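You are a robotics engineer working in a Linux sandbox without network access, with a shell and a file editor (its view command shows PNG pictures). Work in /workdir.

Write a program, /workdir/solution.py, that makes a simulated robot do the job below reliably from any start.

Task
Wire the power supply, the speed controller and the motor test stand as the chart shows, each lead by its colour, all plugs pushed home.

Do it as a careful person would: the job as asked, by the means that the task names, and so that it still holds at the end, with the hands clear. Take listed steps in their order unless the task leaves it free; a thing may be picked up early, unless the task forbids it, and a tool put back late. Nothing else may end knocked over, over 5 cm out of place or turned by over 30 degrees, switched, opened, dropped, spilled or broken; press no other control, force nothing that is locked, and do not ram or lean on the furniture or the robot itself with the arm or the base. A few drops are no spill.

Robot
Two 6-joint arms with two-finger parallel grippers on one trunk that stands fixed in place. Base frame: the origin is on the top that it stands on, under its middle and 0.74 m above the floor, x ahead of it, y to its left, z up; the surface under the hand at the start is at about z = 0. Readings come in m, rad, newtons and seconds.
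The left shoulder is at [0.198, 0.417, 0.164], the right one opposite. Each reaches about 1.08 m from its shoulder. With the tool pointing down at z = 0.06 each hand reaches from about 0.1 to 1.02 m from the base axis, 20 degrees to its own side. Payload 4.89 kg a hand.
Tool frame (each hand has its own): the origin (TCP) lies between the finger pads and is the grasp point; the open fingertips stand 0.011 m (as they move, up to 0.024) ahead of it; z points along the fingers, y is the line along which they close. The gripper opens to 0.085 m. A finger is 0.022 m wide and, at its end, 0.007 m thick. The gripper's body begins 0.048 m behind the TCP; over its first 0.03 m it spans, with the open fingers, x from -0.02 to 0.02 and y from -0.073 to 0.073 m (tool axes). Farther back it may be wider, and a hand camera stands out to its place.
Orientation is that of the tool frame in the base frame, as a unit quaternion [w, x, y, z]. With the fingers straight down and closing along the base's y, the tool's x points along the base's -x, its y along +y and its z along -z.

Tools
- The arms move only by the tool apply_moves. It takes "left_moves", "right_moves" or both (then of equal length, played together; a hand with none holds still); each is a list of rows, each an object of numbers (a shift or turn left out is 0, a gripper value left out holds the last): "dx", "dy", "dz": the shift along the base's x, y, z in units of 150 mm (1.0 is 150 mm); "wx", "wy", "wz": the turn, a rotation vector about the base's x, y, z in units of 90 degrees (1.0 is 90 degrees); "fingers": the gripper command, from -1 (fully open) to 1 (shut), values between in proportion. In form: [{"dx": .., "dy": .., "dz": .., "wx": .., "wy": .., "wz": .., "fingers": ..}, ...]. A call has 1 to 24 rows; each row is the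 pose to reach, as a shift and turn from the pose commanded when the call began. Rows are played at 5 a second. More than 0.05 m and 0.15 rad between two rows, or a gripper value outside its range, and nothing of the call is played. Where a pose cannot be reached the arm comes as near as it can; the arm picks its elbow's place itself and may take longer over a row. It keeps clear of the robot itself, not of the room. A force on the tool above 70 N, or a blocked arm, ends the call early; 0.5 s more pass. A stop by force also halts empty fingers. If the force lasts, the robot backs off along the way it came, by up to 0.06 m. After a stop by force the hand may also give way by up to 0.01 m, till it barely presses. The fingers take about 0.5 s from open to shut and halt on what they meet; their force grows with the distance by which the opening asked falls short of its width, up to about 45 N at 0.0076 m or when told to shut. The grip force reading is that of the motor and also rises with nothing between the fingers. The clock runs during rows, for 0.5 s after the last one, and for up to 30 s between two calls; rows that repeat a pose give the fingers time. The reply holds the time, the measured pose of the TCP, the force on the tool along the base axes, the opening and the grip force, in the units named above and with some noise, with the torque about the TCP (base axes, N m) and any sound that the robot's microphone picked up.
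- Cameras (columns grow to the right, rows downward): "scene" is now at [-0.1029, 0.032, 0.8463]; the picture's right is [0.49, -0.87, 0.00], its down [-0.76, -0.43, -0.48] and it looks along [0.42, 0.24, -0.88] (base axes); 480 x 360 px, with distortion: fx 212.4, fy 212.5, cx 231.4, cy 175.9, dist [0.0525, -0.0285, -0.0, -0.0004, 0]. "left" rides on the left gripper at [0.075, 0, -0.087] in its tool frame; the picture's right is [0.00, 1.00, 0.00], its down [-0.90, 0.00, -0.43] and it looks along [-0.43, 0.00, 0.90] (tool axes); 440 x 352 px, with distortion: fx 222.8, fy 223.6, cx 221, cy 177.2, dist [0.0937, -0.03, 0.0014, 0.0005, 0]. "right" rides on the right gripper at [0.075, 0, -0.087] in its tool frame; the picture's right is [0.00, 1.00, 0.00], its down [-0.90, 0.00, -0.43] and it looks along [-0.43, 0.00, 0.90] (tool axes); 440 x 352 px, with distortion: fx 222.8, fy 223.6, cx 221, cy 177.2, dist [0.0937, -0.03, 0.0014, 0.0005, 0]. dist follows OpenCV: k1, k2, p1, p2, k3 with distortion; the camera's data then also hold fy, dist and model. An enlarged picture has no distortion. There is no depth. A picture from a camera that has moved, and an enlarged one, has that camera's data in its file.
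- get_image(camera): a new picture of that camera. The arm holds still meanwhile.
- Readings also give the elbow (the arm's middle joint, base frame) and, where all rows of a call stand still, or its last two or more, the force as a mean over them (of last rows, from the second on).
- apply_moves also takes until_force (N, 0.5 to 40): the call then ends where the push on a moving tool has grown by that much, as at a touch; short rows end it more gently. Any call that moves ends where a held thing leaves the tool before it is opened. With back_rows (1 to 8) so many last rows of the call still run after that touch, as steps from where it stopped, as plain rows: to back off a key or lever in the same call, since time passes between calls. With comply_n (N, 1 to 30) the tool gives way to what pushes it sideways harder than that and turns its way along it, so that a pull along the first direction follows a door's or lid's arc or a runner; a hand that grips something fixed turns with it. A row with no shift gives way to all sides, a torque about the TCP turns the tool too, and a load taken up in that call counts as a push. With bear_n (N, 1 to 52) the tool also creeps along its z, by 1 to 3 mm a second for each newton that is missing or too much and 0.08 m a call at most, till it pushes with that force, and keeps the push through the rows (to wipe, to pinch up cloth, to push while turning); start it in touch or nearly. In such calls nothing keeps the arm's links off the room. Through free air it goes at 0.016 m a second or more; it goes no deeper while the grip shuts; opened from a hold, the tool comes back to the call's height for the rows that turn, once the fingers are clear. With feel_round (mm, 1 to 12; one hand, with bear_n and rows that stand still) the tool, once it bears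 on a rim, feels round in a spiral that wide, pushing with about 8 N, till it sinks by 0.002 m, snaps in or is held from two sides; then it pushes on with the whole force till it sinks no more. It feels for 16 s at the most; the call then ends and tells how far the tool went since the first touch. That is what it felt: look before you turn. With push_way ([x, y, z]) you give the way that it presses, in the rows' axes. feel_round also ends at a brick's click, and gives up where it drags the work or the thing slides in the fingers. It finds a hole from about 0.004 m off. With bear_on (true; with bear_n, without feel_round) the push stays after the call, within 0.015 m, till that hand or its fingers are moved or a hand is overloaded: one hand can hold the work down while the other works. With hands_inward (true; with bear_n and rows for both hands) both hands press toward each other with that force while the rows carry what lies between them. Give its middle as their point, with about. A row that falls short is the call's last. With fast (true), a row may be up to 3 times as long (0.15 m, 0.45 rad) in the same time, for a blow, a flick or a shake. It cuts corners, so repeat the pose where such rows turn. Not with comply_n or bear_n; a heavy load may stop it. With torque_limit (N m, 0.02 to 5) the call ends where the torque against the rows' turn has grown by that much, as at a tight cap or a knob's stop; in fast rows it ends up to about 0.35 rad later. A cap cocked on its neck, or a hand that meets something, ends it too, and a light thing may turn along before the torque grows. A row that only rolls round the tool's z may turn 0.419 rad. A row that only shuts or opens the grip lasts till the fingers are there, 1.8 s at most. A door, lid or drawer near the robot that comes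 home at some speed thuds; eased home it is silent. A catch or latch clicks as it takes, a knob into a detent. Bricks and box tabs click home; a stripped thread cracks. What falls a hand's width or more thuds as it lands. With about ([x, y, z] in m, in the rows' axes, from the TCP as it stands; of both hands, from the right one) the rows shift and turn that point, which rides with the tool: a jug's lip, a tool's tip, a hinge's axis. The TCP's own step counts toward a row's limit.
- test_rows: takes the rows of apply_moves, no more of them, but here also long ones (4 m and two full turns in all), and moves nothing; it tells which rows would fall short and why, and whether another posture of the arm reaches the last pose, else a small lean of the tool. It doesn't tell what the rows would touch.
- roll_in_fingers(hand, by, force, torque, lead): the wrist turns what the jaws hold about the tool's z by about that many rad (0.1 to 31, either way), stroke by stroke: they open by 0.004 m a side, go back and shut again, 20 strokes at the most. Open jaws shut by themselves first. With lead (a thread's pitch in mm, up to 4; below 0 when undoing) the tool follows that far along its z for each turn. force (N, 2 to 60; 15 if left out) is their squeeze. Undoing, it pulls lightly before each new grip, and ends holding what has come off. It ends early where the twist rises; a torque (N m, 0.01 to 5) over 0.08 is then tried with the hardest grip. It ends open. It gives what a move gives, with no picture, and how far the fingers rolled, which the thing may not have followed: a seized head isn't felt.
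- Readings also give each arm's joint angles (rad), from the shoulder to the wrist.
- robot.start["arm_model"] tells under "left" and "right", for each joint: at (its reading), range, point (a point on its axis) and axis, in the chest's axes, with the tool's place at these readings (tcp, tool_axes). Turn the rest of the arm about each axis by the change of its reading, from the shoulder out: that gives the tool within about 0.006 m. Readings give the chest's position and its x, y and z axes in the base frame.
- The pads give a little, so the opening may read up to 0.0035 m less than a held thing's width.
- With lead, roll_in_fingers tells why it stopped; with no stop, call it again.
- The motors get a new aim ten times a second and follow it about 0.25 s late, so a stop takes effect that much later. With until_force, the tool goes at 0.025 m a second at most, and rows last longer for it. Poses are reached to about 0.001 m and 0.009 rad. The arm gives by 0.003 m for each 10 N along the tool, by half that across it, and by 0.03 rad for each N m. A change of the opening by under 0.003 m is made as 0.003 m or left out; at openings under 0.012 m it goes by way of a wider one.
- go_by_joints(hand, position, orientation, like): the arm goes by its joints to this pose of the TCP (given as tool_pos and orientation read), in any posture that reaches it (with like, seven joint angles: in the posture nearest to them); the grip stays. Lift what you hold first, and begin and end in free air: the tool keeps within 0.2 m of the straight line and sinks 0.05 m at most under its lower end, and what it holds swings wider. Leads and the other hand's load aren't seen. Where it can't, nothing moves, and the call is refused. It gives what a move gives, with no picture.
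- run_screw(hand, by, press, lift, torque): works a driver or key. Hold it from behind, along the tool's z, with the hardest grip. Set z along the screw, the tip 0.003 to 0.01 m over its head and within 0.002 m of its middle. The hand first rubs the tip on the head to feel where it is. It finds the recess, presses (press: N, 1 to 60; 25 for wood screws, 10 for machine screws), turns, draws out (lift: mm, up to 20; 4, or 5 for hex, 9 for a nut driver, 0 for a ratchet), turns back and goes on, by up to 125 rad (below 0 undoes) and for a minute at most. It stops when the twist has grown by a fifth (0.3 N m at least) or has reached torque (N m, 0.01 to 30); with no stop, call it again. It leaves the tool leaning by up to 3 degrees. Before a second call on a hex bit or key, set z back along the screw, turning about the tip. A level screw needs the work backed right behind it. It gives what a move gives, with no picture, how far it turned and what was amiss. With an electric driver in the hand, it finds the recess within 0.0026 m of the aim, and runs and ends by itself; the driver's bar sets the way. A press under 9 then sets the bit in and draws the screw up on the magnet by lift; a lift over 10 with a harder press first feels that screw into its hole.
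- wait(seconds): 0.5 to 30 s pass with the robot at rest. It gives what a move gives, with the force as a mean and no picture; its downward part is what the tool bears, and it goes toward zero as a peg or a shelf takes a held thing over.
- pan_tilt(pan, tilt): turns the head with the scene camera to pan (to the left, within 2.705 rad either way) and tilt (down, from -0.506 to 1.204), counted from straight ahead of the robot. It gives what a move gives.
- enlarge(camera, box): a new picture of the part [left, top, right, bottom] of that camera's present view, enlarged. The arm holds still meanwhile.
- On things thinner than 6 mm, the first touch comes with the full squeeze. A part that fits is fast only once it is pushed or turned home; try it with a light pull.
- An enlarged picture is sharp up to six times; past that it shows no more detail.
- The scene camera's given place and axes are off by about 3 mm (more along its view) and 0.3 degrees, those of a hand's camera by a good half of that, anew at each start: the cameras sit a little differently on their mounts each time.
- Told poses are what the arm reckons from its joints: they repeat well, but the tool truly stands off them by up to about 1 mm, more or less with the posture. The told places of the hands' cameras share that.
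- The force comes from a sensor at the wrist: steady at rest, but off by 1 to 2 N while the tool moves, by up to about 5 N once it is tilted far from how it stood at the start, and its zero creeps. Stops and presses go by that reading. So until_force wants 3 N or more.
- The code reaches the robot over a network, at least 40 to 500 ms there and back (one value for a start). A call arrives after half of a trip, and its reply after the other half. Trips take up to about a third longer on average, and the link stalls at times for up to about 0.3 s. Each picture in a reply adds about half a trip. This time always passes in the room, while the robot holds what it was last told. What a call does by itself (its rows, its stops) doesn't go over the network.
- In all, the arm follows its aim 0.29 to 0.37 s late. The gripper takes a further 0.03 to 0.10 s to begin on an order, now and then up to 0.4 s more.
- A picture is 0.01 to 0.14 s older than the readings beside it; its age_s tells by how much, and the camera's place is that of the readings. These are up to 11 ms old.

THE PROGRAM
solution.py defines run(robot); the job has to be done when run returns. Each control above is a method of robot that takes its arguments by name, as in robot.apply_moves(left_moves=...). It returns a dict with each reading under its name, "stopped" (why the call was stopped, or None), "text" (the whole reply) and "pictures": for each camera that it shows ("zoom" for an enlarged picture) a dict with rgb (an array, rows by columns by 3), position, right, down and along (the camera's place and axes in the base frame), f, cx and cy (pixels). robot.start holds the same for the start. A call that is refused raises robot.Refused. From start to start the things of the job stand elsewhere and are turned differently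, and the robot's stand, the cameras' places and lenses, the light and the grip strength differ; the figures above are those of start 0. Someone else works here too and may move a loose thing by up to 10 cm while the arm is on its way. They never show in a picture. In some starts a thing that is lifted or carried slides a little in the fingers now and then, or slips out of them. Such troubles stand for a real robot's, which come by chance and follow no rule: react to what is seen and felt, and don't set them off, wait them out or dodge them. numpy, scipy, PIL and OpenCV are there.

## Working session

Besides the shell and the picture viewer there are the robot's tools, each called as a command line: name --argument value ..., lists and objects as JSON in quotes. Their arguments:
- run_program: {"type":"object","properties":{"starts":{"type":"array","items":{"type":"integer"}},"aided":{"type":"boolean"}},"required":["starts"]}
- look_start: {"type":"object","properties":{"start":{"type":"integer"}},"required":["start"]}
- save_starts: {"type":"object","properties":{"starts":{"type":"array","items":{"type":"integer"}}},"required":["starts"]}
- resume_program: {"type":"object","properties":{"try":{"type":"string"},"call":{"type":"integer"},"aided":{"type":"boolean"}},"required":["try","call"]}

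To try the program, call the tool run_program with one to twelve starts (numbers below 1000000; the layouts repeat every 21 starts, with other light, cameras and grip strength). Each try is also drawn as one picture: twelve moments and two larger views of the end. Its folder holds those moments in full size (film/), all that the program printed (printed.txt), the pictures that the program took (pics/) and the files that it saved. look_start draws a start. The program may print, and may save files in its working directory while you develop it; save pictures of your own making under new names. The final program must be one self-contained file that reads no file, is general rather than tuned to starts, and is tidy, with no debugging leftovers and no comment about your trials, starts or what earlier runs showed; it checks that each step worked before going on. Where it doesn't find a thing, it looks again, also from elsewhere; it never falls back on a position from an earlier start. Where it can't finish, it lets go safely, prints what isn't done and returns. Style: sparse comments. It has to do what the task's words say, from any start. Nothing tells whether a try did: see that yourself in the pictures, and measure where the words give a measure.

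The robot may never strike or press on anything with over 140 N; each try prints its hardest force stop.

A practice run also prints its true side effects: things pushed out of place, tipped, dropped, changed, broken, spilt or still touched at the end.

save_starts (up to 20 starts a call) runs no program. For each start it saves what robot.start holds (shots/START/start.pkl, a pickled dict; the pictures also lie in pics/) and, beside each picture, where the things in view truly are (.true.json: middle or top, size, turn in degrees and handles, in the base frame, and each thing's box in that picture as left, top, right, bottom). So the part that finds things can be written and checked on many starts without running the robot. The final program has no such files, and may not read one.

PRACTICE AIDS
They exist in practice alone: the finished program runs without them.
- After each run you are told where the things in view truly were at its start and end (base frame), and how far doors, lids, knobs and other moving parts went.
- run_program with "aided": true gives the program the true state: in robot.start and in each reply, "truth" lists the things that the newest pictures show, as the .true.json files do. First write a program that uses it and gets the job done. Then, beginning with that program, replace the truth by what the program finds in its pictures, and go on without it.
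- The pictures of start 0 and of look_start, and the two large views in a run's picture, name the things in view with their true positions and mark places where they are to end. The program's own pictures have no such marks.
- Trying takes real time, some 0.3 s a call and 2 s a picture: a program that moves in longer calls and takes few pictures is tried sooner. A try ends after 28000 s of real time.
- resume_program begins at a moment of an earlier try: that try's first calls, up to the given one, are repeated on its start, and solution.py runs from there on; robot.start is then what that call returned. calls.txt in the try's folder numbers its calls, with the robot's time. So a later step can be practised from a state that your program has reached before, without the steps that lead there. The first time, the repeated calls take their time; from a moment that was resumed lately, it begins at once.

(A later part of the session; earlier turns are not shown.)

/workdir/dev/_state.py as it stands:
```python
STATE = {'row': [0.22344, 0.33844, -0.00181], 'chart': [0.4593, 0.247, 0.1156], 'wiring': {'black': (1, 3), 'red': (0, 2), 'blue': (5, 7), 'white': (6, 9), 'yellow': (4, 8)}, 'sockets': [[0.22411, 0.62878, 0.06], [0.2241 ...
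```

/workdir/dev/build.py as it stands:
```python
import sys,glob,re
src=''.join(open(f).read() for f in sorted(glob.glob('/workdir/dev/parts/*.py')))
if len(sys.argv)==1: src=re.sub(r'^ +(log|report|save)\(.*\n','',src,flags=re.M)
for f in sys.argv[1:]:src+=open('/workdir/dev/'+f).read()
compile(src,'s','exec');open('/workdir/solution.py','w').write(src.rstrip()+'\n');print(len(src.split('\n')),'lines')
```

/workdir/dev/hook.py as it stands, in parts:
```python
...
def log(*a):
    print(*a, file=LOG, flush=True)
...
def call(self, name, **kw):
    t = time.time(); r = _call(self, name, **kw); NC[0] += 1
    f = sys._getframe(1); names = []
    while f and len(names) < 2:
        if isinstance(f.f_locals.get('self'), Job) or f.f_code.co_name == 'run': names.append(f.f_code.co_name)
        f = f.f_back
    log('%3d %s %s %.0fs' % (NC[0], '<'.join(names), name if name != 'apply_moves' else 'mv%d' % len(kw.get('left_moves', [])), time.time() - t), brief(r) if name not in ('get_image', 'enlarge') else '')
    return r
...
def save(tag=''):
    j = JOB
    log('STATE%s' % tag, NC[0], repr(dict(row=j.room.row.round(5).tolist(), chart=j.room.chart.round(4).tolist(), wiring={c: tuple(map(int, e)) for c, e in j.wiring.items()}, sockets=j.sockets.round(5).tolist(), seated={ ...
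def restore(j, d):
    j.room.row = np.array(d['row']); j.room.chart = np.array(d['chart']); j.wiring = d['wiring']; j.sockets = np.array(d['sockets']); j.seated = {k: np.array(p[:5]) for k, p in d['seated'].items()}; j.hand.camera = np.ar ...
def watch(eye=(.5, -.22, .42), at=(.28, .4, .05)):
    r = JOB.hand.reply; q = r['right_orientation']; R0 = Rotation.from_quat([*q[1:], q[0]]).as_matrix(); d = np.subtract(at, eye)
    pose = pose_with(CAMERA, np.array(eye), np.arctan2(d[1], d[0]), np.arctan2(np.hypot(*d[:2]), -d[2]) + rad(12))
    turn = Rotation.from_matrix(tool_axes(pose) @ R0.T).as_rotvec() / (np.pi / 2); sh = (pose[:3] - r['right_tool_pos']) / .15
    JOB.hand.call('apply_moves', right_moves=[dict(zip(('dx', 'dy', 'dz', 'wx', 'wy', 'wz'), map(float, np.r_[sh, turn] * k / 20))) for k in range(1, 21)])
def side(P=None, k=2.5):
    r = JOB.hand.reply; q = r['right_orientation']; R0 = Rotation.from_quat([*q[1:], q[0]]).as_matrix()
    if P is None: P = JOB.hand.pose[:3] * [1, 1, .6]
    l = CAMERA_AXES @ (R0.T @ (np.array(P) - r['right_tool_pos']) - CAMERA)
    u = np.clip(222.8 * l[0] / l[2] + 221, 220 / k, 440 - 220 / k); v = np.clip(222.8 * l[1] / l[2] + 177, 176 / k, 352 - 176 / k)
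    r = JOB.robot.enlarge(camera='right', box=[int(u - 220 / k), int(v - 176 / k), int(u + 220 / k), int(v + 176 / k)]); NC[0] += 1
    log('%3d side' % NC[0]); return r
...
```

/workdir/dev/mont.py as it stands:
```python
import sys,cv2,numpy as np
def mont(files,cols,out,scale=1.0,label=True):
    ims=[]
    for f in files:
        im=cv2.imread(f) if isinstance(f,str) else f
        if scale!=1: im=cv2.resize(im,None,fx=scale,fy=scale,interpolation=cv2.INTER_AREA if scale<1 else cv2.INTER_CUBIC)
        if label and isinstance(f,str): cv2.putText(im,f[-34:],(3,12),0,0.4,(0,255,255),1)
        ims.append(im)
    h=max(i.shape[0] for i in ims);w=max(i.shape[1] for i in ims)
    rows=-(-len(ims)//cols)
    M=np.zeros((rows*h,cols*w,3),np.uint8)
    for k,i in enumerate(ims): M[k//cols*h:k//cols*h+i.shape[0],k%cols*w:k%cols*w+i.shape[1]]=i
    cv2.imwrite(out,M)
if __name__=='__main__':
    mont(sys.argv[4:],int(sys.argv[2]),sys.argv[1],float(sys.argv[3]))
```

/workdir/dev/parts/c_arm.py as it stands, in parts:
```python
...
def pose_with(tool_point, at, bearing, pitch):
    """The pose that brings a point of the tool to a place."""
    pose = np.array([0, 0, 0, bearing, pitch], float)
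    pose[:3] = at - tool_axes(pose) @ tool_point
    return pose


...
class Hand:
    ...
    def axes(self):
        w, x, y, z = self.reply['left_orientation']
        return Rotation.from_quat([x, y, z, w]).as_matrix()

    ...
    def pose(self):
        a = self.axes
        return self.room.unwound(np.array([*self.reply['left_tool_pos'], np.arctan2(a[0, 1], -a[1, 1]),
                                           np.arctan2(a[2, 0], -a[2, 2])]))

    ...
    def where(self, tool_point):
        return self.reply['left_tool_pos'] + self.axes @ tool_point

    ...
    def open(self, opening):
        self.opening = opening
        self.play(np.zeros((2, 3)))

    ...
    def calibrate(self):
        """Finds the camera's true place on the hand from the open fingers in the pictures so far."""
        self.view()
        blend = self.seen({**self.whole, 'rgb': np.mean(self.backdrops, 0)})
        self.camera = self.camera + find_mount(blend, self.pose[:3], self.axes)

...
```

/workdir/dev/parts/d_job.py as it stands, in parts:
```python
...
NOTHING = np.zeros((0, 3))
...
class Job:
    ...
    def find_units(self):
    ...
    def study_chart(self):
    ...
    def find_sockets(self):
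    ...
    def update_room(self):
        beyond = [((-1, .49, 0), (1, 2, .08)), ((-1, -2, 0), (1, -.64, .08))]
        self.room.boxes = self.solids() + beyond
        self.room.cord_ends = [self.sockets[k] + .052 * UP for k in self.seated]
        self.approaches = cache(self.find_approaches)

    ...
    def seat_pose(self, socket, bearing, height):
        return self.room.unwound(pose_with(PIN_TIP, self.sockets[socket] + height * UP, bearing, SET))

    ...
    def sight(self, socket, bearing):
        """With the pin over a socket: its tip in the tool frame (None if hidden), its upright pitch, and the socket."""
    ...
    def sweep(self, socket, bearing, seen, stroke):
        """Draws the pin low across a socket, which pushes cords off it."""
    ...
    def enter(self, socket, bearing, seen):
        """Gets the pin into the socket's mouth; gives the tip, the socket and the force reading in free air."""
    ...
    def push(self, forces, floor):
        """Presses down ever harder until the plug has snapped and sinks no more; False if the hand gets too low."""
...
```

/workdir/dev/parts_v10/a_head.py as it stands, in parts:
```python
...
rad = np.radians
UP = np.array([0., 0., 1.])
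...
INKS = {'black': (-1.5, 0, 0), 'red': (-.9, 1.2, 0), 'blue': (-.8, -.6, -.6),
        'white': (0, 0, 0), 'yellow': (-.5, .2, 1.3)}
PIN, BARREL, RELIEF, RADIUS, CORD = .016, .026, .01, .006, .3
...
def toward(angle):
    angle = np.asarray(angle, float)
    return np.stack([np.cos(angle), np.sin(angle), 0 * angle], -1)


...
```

View /workdir/dev/m1.png

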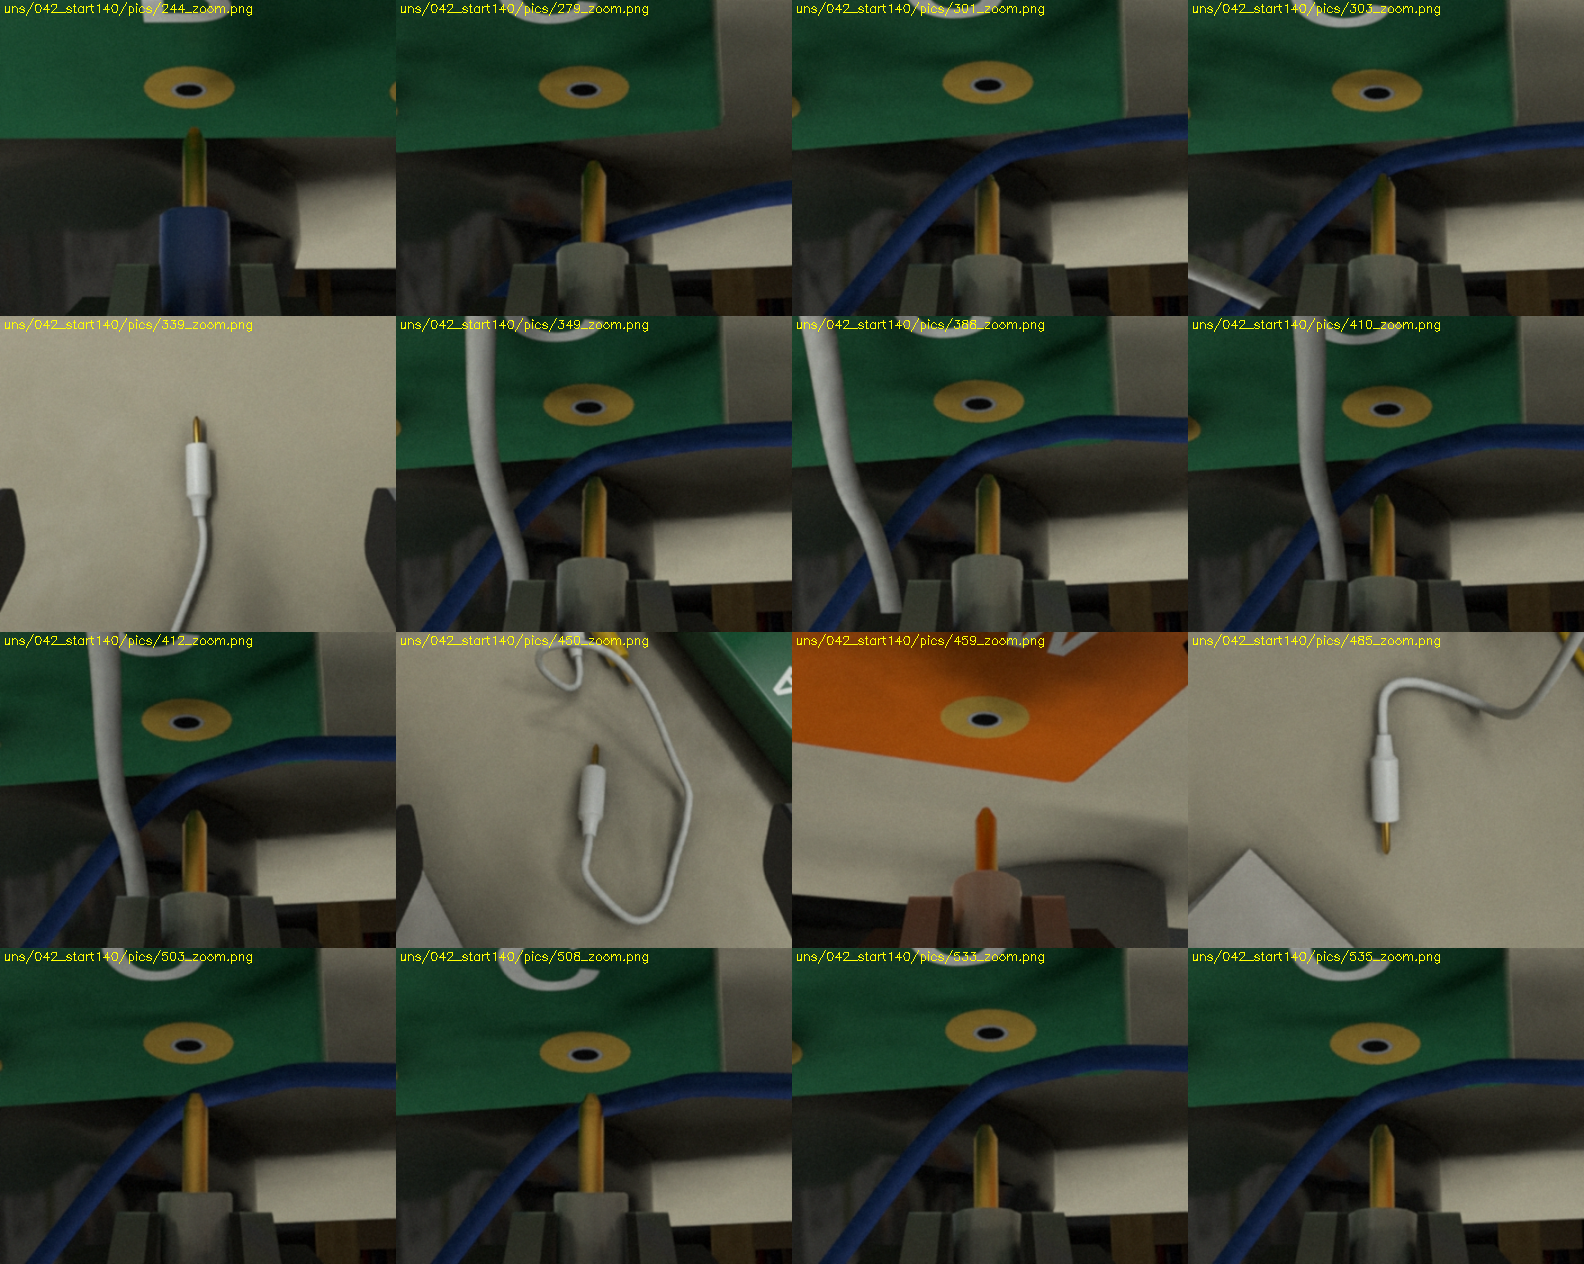

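```bash
cd /workdir/dev; cat stat1.py | head -40; python3 stat1.py 039 041 2>&1 | tail -40; cat hook.py; cat mkx.py
```

```text
import glob,re,sys,collections
import numpy as np
held=[];cnt=collections.Counter();bad=collections.defaultdict(list)
for d in sorted(sum((glob.glob('/workdir/runs/%s_*'%p) for p in sys.argv[1:]),[])):
    L=open(d+'/log.txt').read().split('\n'); st=None; last=''
    for i,l in enumerate(L):
        if l.startswith('STATE'): st=eval(l[l.index('{'):].replace('np.float64','').replace('np.int64',''))
        if 'sight<seat' in l or 'sight<enter' in l: last=l.split()[0]
        m=re.match(r'\s+held \[(.*?)\] (\S+) ring \[(.*?)\] (\S+)',l)
        if m: held.append((float(m[2]),np.array(m[1].split(),float),d.split('/')[-1],last))
        m=re.match(r'\s+tip \[.*\] (True|False)',l)
        if m:
            p=[x for x in L[:i] if 'push<seat' in x][-1]; y=float(re.search(r'p\[(.*?)\]',p)[1].split()[1])
            k=int(np.abs(np.array(st['sockets'])[:,1]-y).argmin())
            sp=[c for c,(a,b) in st['wiring'].items() if a<k<b and a in st['seated'] and b in st['seated']]
            ok=m[1]=='True' or next(x for x in L[i:] if 'shoved' in x).endswith('True')
            second=any(k in e and (sum(e)-k) in st['seated'] for e in st['wiring'].values())
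            key=(k,bool(sp),second); cnt[key]+=1
            if not ok: bad[key].append((d.split('/')[-1],last))
for k in sorted(cnt): print(k,cnt[k],bad.get(k,''))
held.sort(key=lambda h:h[0])
print(len(held))
for h in held[:14]:print(h)
print('big')
for h in held:
    if abs(h[1][0])>4.5 or abs(h[1][2])>8:print(h)
(0.82, array([-2. , -0.2,  9.6,  0.4]), '041_start102', '171')
(0.83, array([-0.9, -0.7,  9.1,  0. ]), '039_start90', '240')
(0.83, array([-1.3,  0.1, 15.2,  0.4]), '041_start103', '52')
(0.83, array([ 0.2, -0.2, -8.1,  0.4]), '041_start103', '307')
(0.83, array([4.7, 2. , 1. , 5.7]), '041_start98', '252')
(0.84, array([-2. , -0.4, 12.7,  0.4]), '039_start86', '217')
(0.84, array([-1.1, -0.4, 15.2,  0.4]), '039_start90', '289')
(0.84, array([ 0.2, -0.6, 17.2, -0.4]), '039_start99', '51')
(0.84, array([ 0.4, -0.4, -8.1, -0.4]), '041_start103', '302')
(0.84, array([ 0. , -0.4,  9.1,  0. ]), '041_start98', '361')
(0.85, array([ 0.8, -0.4, 13.7,  0. ]), '039_start88', '160')
(0.85, array([-1.2, -0.4, 15.7,  0. ]), '039_start90', '293')
(0.85, array([-2. , -0.5, 11.7,  0.4]), '041_start100', '267')
(0.85, array([-0.8, -0.1, 11.1,  0. ]), '041_start104', '51')
(0.85, array([ 0.3, -0.1, 11.1,  0.4]), '041_start107', '214')
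(0.86, array([ 1.1, -0.2, 12.7,  2.3]), '039_start101', '229')
(0.86, array([-0.8, -0.2, 14.2, -0.4]), '039_start84', '113')
(0.86, array([ 0. , -0.3, 14.2,  0. ]), '039_start89', '269')
(0.86, array([-2. , -0.4, 18.2,  0. ]), '041_start100', '51')
(0.86, array([-0.7, -0.2, 14.2,  0. ]), '041_start107', '51')
(0.86, array([-0.4, -0.2,  9.1,  0.4]), '041_start95', '55')
(0.86, array([-0.2,  0.1,  9.1,  0. ]), '041_start95', '59')
(0.86, array([-0.6,  0. ,  9.1, -0.4]), '041_start97', '52')
(0.87, array([ 0. , -0.2, 12.2,  0. ]), '039_start91', '161')
(0.87, array([4.8, 1.1, 0.5, 4.2]), '039_start99', '293')
(0.87, array([ 4.9,  1. , -0. ,  3. ]), '041_start100', '216')
(0.87, array([-0.6, -0.3, 11.1,  0.4]), '041_start112', '52')
(0.87, array([-1.9, -0. ,  8.6,  0.4]), '041_start94', '46')
(0.87, array([ 0.2, -0.2, 15.2,  0. ]), '041_start97', '161')
(0.87, array([-2.1, -0.3, 11.7,  0. ]), '041_start98', '311')
(0.88, array([-1.3, -0.1, 10.1,  0.4]), '039_start86', '54')
(0.88, array([ 4.6,  0.6, -0.5,  1.1]), '039_start89', '115')
(0.88, array([-0.7, -0. ,  9.6, -0.8]), '039_start92', '267')
(0.89, array([ 3.3, -0.6, 11.1, -0.8]), '039_start101', '120')
(0.89, array([-1.2, -0.2, 16.2, -1.5]), '039_start84', '53')
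(0.89, array([-0.8, -0.3, 14.7,  0. ]), '039_start89', '53')
(0.89, array([-0.9, -0.7, 14.2, -0.8]), '041_start102', '116')
(0.89, array([-0.7, -0.4,  9.1,  0.4]), '041_start112', '153')
(0.89, array([-1.2, -0.4, 11.1,  0.4]), '041_start94', '152')
(0.89, array([4.8, 1.1, 0. , 3.4]), '041_start95', '191')

# ======== dev hooks
import time, sys, pickle, traceback
np.set_printoptions(precision=4, suppress=True, linewidth=200)
LOG = open('log.txt', 'w')
def log(*a):
    print(*a, file=LOG, flush=True)
def brief(r):
    h = JOB.hand; p = h.pose
    extra = [l for l in r['text'].split('\n') if not l.startswith(('left_', 'right_', 'chest', 'clock', 'head', 'left joints', 'right joints', 'truth'))]
    return 't%.1f p%s %.0f/%.0f j6 %.2f F%s T%s w%.4f g%.0f %s %s' % (r['clock'], p[:3], np.degrees(p[3]), np.degrees(p[4]), r['left_joint angles'][6], np.round(r['left_wrist_force'], 1), np.round(r['left_wrist_torque'], 2), r['left_gripper_width'], r['left_grasp_force'], r['stopped'] or '', ' '.join(extra)[:200])
NC = [0]
_call = Hand.call
def call(self, name, **kw):
    t = time.time(); r = _call(self, name, **kw); NC[0] += 1
    f = sys._getframe(1); names = []
    while f and len(names) < 2:
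        if isinstance(f.f_locals.get('self'), Job) or f.f_code.co_name == 'run': names.append(f.f_code.co_name)
        f = f.f_back
    log('%3d %s %s %.0fs' % (NC[0], '<'.join(names), name if name != 'apply_moves' else 'mv%d' % len(kw.get('left_moves', [])), time.time() - t), brief(r) if name not in ('get_image', 'enlarge') else '')
    return r
Hand.call = call
_init = Job.__init__
def init(self, robot):
    global JOB
    st = robot.start
    if 'arm_model' not in st: st['arm_model'] = {'left': {'point': [[.06, .42, 0]]}}
    if 'left' not in (st.get('pictures') or {}): st['pictures'] = {'left': dict(rgb=np.zeros((352, 440, 3)), f=222.8, cx=221., cy=177., position=st['left_tool_pos'])}
    _init(self, robot); JOB = self
Job.__init__ = init
def scene(P=None, k=2.):
    pic = JOB.robot.start['pictures'].get('scene')
    if pic is None: pic = JOB.robot.get_image(camera='scene')['pictures']['scene']; NC[0] += 1
    if P is None: P = JOB.hand.pose[:3] * [1, 1, .5]
    q = np.array([pic[a] for a in ('right', 'down', 'along')]) @ (np.array(P) - pic['position'])
    u = np.clip(pic['f'] * q[0] / q[2] + pic['cx'], 240 / k, 480 - 240 / k); v = np.clip(pic['f'] * q[1] / q[2] + pic['cy'], 180 / k, 360 - 180 / k)
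    JOB.robot.enlarge(camera='scene', box=[int(u - 240 / k), int(v - 180 / k), int(u + 240 / k), int(v + 180 / k)]); NC[0] += 1
    log('%3d scene' % NC[0])
def save(tag=''):
    j = JOB
    log('STATE%s' % tag, NC[0], repr(dict(row=j.room.row.round(5).tolist(), chart=j.room.chart.round(4).tolist(), wiring={c: tuple(map(int, e)) for c, e in j.wiring.items()}, sockets=j.sockets.round(5).tolist(), seated={int(k): p.round(5).tolist() for k, p in j.seated.items()}, camera=j.hand.camera.round(5).tolist(), colour=j.colour, opening=float(j.hand.opening))))
def restore(j, d):
    j.room.row = np.array(d['row']); j.room.chart = np.array(d['chart']); j.wiring = d['wiring']; j.sockets = np.array(d['sockets']); j.seated = {k: np.array(p[:5]) for k, p in d['seated'].items()}; j.hand.camera = np.array(d['camera']); j.colour = d['colour']; j.hand.opening = d['opening']; j.update_room()
def watch(eye=(.5, -.22, .42), at=(.28, .4, .05)):
    r = JOB.hand.reply; q = r['right_orientation']; R0 = Rotation.from_quat([*q[1:], q[0]]).as_matrix(); d = np.subtract(at, eye)
    pose = pose_with(CAMERA, np.array(eye), np.arctan2(d[1], d[0]), np.arctan2(np.hypot(*d[:2]), -d[2]) + rad(12))
    turn = Rotation.from_matrix(tool_axes(pose) @ R0.T).as_rotvec() / (np.pi / 2); sh = (pose[:3] - r['right_tool_pos']) / .15
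    JOB.hand.call('apply_moves', right_moves=[dict(zip(('dx', 'dy', 'dz', 'wx', 'wy', 'wz'), map(float, np.r_[sh, turn] * k / 20))) for k in range(1, 21)])
def side(P=None, k=2.5):
    r = JOB.hand.reply; q = r['right_orientation']; R0 = Rotation.from_quat([*q[1:], q[0]]).as_matrix()
    if P is None: P = JOB.hand.pose[:3] * [1, 1, .6]
    l = CAMERA_AXES @ (R0.T @ (np.array(P) - r['right_tool_pos']) - CAMERA)
    u = np.clip(222.8 * l[0] / l[2] + 221, 220 / k, 440 - 220 / k); v = np.clip(222.8 * l[1] / l[2] + 177, 176 / k, 352 - 176 / k)
    r = JOB.robot.enlarge(camera='right', box=[int(u - 220 / k), int(v - 176 / k), int(u + 220 / k), int(v + 176 / k)]); NC[0] += 1
    log('%3d side' % NC[0]); return r
def report(j, colour, grasp):
    for c, P in j.plugs.items():
        for p in P: log('     ', c, p.front[:2], round(np.degrees(p.bearing)), round(p.score, 2), [round(float(g.cost), 2) for g in [j.grasp(p, j.other_leads(c))] if g])
    log('CHOSE', colour, grasp and (round(float(grasp.cost), 2), grasp.plug.front[:2], round(np.degrees(grasp.pose[3] - grasp.plug.bearing) % 360)))
def truth(cam='left'):
    r = JOB.robot.get_image(camera=cam); NC[0] += 1; T = r.get('truth') or []
    if isinstance(T, dict): T = T.get('things', T.get(cam, []))
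    log('%3d truth' % NC[0], [(t.get('centre'), t.get('yaw'), t.get('tilt')) for t in T if JOB.colour + ' banana' in str(t)])
def feasible(pose):
    h = JOB.hand; path = steps([h.pose, pose], .1, .5)
    turns = Rotation.from_matrix(tool_axes(path) @ h.axes.T).as_rotvec() / (np.pi / 2); sh = (path[:, :3] - h.pose[:3]) / .15
    NC[0] += 1
    return JOB.robot.test_rows(left_moves=[dict(zip(('dx', 'dy', 'dz', 'wx', 'wy', 'wz'), map(float, [*a, *b]))) for a, b in zip(sh, turns)])['text']
def leads(j):
    j.look_from(j.sockets[1:3].mean(0) + [.1, 0, .33], 25, .3)
    r = j.hand.call('get_image', camera='left'); T = r.get('truth') or []
    if isinstance(T, dict): T = T.get('things', T.get('left', []))
    for t in T:
        if 'lead' in str(t.get('name')) or 'plug' in str(t.get('name')): log('LEAD', t['name'], t['centre'], t.get('corners') if 'lead' in t['name'] else '')
_withdraw = Job.withdraw
def withdraw(self):
    _withdraw(self)
    if self.sockets is not None and self.robot.start.get('truth'):
        leads(self)
Job.withdraw = withdraw
import sys,re
# usage: mkx.py run n xfile  -> builds with STATE = n-th state of that run
L=[l for l in open('/workdir/runs/%s/log.txt'%sys.argv[1]) if l.startswith('STATE')][int(sys.argv[2])]
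open('/workdir/dev/_state.py','w').write('STATE = '+L[L.index('{'):]+'\n');print(L[:12])
import subprocess;subprocess.run(['python3','build.py','hook.py','_state.py',*sys.argv[3:]])
```

```bash
cd /workdir/dev; python3 stat1.py 039 041 2>&1 | sed -n 1,32p; sed -n 234,282p ../runs/042_start140/calls.txt | awk '{printf "%s:%s ",$1,$2} END {print ""}'; sed -n 452,490p ../runs/042_start140/calls.txt | awk '{printf "%s:%s ",$1,$2} END {print ""}'; cat x12.py
```

```text
(0, False, False) 7 [('041_start98', '35'), ('041_start98', '59')]
(0, False, True) 19 
(1, False, False) 1 
(1, False, True) 1 
(1, True, False) 5 
(1, True, True) 17 
(2, False, False) 20 [('039_start91', '38')]
(2, False, True) 5 
(2, True, False) 4 [('039_start93', '82'), ('039_start93', '104')]
(3, False, False) 18 
(3, False, True) 6 
(4, False, False) 12 
(4, False, True) 12 
(5, False, False) 3 
(5, False, True) 21 
(6, True, False) 25 [('039_start87', '209')]
(7, False, False) 21 
(7, False, True) 3 
(8, True, False) 12 
(8, True, True) 12 
(9, False, True) 24 
280
(0.66, array([-12.1,  -1.1, -15.7,   2.3]), '039_start93', '208')
(0.72, array([-0.1,  0.2, -2. ,  1.5]), '039_start93', '362')
(0.72, array([ 3. , -0.2, 11.7,  0.8]), '041_start97', '107')
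(0.74, array([4.6, 1. , 1. , 2.7]), '039_start87', '256')
(0.74, array([3. , 0. , 5.6, 0. ]), '041_start95', '115')
(0.77, array([-0.6, -0.5, 14.7, -0.4]), '039_start87', '113')
(0.77, array([-1.5, -0.3, 11.1,  0.8]), '039_start91', '282')
(0.77, array([ 3.6, -0.4, -2. , -0.8]), '041_start112', '106')
(0.78, array([ 2.5, -0.3,  0.5,  0.8]), '041_start103', '190')
(0.78, array([-0.6, -0.1,  1.5, -1.5]), '041_start96', '193')
234:729.0 235:731.6 236:733.6 237:735.6 238:737.6 239:739.6 240:741.6 241:743.6 242:745.2 243:748.2 244:750.9 245:752.9 246:754.9 247:756.9 248:758.9 249:761.4 250:766.3 251:768.4 252:771.1 253:773.5 254:776.6 255:777.0 256:787.0 257:787.3 258:790.2 259:792.2 260:794.2 261:796.2 262:798.3 263:800.3 264:802.8 265:804.4 266:807.4 267:810.1 268:812.2 269:814.1 270:816.2 271:818.2 272:820.7 273:825.5 274:827.6 275:830.5 276:832.9 277:835.9 278:838.4 279:849.8 280:851.4 281:856.3 282:860.4 
452:1360.7 453:1364.2 454:1366.2 455:1368.2 456:1370.4 457:1372.4 458:1374.4 459:1376.4 460:1378.4 461:1380.4 462:1382.9 463:1384.5 464:1387.9 465:1390.1 466:1392.1 467:1394.1 468:1396.2 469:1398.2 470:1401.2 471:1406.0 472:1408.1 473:1411.0 474:1413.8 475:1416.9 476:1417.2 477:1427.3 478:1427.6 479:1430.5 480:1432.5 481:1434.5 482:1436.5 483:1438.5 484:1440.5 485:1442.6 486:1445.1 487:1449.9 488:1453.8 489:1457.4 490:1457.8 
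def run(robot):
    j=Job(robot);restore(j,STATE);j.cords={c:NOTHING for c in INKS}
    h=j.hand;h.whole=h.call('get_image',camera='left')['pictures']['left']
    j.work();j.withdraw()
```

```bash
cd /workdir/dev; cat > x13.py <<'EOF'
def run(robot):
    j=Job(robot);h=j.hand
    h.whole=h.call('get_image',camera='left')['pictures']['left']
    h.camera=h.axes.T@np.subtract(h.whole['position'],h.reply['left_tool_pos'])
    j.find_units();j.study_chart();h.calibrate();j.find_sockets();save()
EOF
python3 build.py hook.py x13.py; grep -n "log(\|save(\|report(" parts/*.py
```

```text
1497 lines
parts/b_view.py:12:        red, green, blue = np.log(np.asarray(picture['rgb'], np.float32) + 4).transpose(2, 0, 1)
parts/c_arm.py:210:        log('SNAG', self.reply['stopped'])
parts/d_job.py:423:                log('      close', plug.front, np.degrees(plug.bearing).round(), round(plug.score, 2), 'off', (plug.front - planned.plug.front)[:2], grasp and (round(float(grasp.cost), 2), np.degrees(grasp.pose[3:]).round()))
parts/d_job.py:443:                log('LAY', berth.front, np.degrees(berth.bearing))
parts/d_job.py:460:        log('      held', (frame * [1e3, 1e3, 57, 57]).round(1), round(fit, 2), 'ring', ((ring - self.sockets[socket]) * 1e3).round(1), round(clear, 2))
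parts/d_job.py:478:        log('SWEEP', SOCKETS[socket], stroke, poses and (poses[3] - poses[2])[:3])
parts/d_job.py:498:                log('      tip', ((hand.where(tip) - ring) * 1e3).round(1), 'depth %.1f' % (depth * 1e3))
parts/d_job.py:540:        log('      shoved', round((hand.pose[2] - home[2]) * 1e3, 1), hand.holds and hand.heard['snap'] > 0)
parts/d_job.py:561:            log('      tip', ((hand.where(tip) - ring) * 1e3).round(1), home)
parts/d_job.py:620:        log('LANDING', round(landing.cost, 2), SOCKETS[landing.socket], landing.plug.front, np.degrees(landing.plug.bearing), np.degrees(landing.poses[0][4]))
parts/d_job.py:627:        save()
parts/d_job.py:635:        save('2')
parts/d_job.py:639:        save('3')
parts/d_job.py:667:        log('DRAW', pose, 'to', plug.front, side)
parts/d_job.py:678:            report(self, self.colour, grasp)
parts/d_job.py:742:                save()
parts/d_job.py:747:                    log('DOUBT', self.doubted)
parts/d_job.py:758:                log('SETBACK', trouble)
```

resume_program --try "042_start140" --call 2

```text
start 140: the program ran to its end; ended at 29 s after 13 calls; force stops 0; side effects: none; picture: runs/043_start140/film.png
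truly, at the start (base frame, m): red test lead middle [0.358, 0.18, 0.003]; red banana plug middle [0.365, 0.354, 0.006], turned -1.0 degrees; red banana plug middle [0.35, 0.006, 0.006], turned 1.0 degrees; black test lead middle [0.305, 0.676, 0.003]; black banana plug middle [0.283, 0.848, 0.006], turned 9.0 degrees; yellow test lead middle [0.308, 0.18, 0.003]; yellow banana plug middle [0.313, 0.354, 0.006], turned -1.0 degrees; yellow banana plug middle [0.301, 0.006, 0.006], turned 174.0 degrees; blue test lead middle [0.415, 0.456, 0.003]; blue banana plug middle [0.442, 0.628, 0.006], turned -7.0 degrees; blue banana plug middle [0.388, 0.285, 0.006], turned -7.0 degrees; white test lead middle [0.381, 0.609, 0.003]; white banana plug middle [0.396, 0.782, 0.006], turned -3.0 degrees; wiring chart middle [0.547, 0.298, 0.133], turned -89.0 degrees; retract box middle [0.255, 1.005, 0.016], turned -90.0 degrees; wheel box middle [0.295, 1.12, 0.015], turned -90.0 degrees
truly, at the end (base frame, m): red test lead middle [0.358, 0.18, 0.003]; red banana plug middle [0.365, 0.354, 0.006], turned -1.0 degrees; red banana plug middle [0.35, 0.006, 0.006], turned 1.0 degrees; black test lead middle [0.305, 0.676, 0.003]; black banana plug middle [0.327, 0.503, 0.006], turned 10.0 degrees; yellow test lead middle [0.308, 0.18, 0.003]; yellow banana plug middle [0.313, 0.354, 0.006], turned -1.0 degrees; yellow banana plug middle [0.301, 0.006, 0.006], turned 174.0 degrees; blue test lead middle [0.415, 0.456, 0.003]; blue banana plug middle [0.442, 0.628, 0.006], turned -7.0 degrees; blue banana plug middle [0.388, 0.285, 0.006], turned -7.0 degrees; white test lead middle [0.381, 0.609, 0.003]; white banana plug middle [0.367, 0.435, 0.006], turned -3.0 degrees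; wiring chart middle [0.547, 0.298, 0.133], turned -89.0 degrees
```

```bash
cd /workdir/dev; python3 - <<'EOF'
L=[l for l in open('/workdir/runs/043_start140/log.txt') if l.startswith('STATE')][0]
print(L)
open('_state.py','w').write('STATE = '+L[L.index('{'):]+'\n')
EOF
cat > x14.py <<'EOF'
def setup(robot):
    j=Job(robot);restore(j,STATE);j.cords={c:NOTHING for c in INKS}
    h=j.hand;h.opening=0;j.colour='white'
    for k in (0,1,2,3,5,7): j.seated[k]=j.seat_pose(k,0,-PIN)
    j.update_room()
    h.whole=h.call('get_image',camera='left')['pictures']['left']
    return j,h
def run(robot):
    j,h=setup(robot)
    watch((.27,-.03,.25),(.225,.34,.05))
    P=j.sockets[6]+.015*UP
    side(P,5)
    b=h.pose[3]
    seen=j.sight(6,b)
    h.heard['snap']=0
    tip,ring,zero=j.enter(6,b,seen); side(P,5)
    floor = pose_with(tip, ring - PIN * UP, *h.pose[3:])[2] - .0015
    log('home',j.push(zero+np.array([20,25]),floor)); side(P,5)
    log('      tip', ((h.where(tip) - ring) * 1e3).round(1))
EOF
python3 build.py hook.py _state.py x14.py
```

```text
STATE 13 {'row': [0.2239, 0.43919, 0.00104], 'chart': [0.4487, 0.2956, 0.0178], 'wiring': {'black': (1, 3), 'red': (0, 2), 'blue': (5, 7), 'white': (6, 9), 'yellow': (4, 8)}, 'sockets': [[0.22376, 0.72899, 0.06], [0.2242, 0.67899, 0.06], [0.22289, 0.53911, 0.035], [0.22329, 0.49411, 0.035], [0.22387, 0.42911, 0.035], [0.22427, 0.38411, 0.035], [0.22467, 0.33912, 0.035], [0.22371, 0.20945, 0.035], [0.22411, 0.16446, 0.035], [0.22451, 0.11946, 0.035]], 'seated': {}, 'camera': [0.0732, 0.00098, -0.08447], 'colour': None, 'opening': 0.085}

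1513 lines
```

resume_program --try "042_start140" --call 255

```text
start 140: the program ran to its end; ended at 796 s after 11 calls; force stops 0; side effects: white lead b is still touched; blue lead is still touched; picture: runs/044_start140/film.png
truly, at the start (base frame, m): red test lead middle [0.358, 0.18, 0.003]; red banana plug middle [0.365, 0.354, 0.006], turned -1.0 degrees; red banana plug middle [0.35, 0.006, 0.006], turned 1.0 degrees; black test lead middle [0.305, 0.676, 0.003]; black banana plug middle [0.283, 0.848, 0.006], turned 9.0 degrees; yellow test lead middle [0.308, 0.18, 0.003]; yellow banana plug middle [0.313, 0.354, 0.006], turned -1.0 degrees; yellow banana plug middle [0.301, 0.006, 0.006], turned 174.0 degrees; blue test lead middle [0.415, 0.456, 0.003]; blue banana plug middle [0.442, 0.628, 0.006], turned -7.0 degrees; blue banana plug middle [0.388, 0.285, 0.006], turned -7.0 degrees; white test lead middle [0.381, 0.609, 0.003]; white banana plug middle [0.396, 0.782, 0.006], turned -3.0 degrees; wiring chart middle [0.547, 0.298, 0.133], turned -89.0 degrees; retract box middle [0.255, 1.005, 0.016], turned -90.0 degrees; wheel box middle [0.295, 1.12, 0.015], turned -90.0 degrees
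truly, at the end (base frame, m): red test lead middle [0.209, 0.629, 0.086]; red banana plug middle [0.225, 0.54, 0.046], turned -173.0 degrees; red banana plug middle [0.225, 0.73, 0.07], turned -172.0 degrees; black test lead middle [0.193, 0.6, 0.084]; black banana plug middle [0.225, 0.495, 0.046], turned -9.0 degrees; black banana plug middle [0.225, 0.68, 0.07], turned 8.0 degrees; yellow test lead middle [0.308, 0.18, 0.003]; yellow banana plug middle [0.313, 0.354, 0.006], turned -1.0 degrees; blue test lead middle [0.239, 0.286, 0.071]; blue banana plug middle [0.225, 0.385, 0.046], turned 171.0 degrees; blue banana plug middle [0.225, 0.21, 0.046], turned 11.0 degrees; white test lead middle [0.261, 0.401, 0.059]; white banana plug middle [0.35, 0.524, 0.007], turned -32.0 degrees; white banana plug middle [0.225, 0.34, 0.046], turned -3.0 degrees; wiring chart middle [0.547, 0.298, 0.133], turned -89.0 degrees; blue club t-shirt middle [0.339, -0.353, 0.024], its own corners (two of the hem, then the upper outer ends) [[0.271, -0.364, 0.001], [0.296, -0.362, 0.002], [0.372, -0.399, 0.001], [0.264, -0.244, 0.001]], the middle of its top edge [0.385, -0.304, 0.002], 21% lying open
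```

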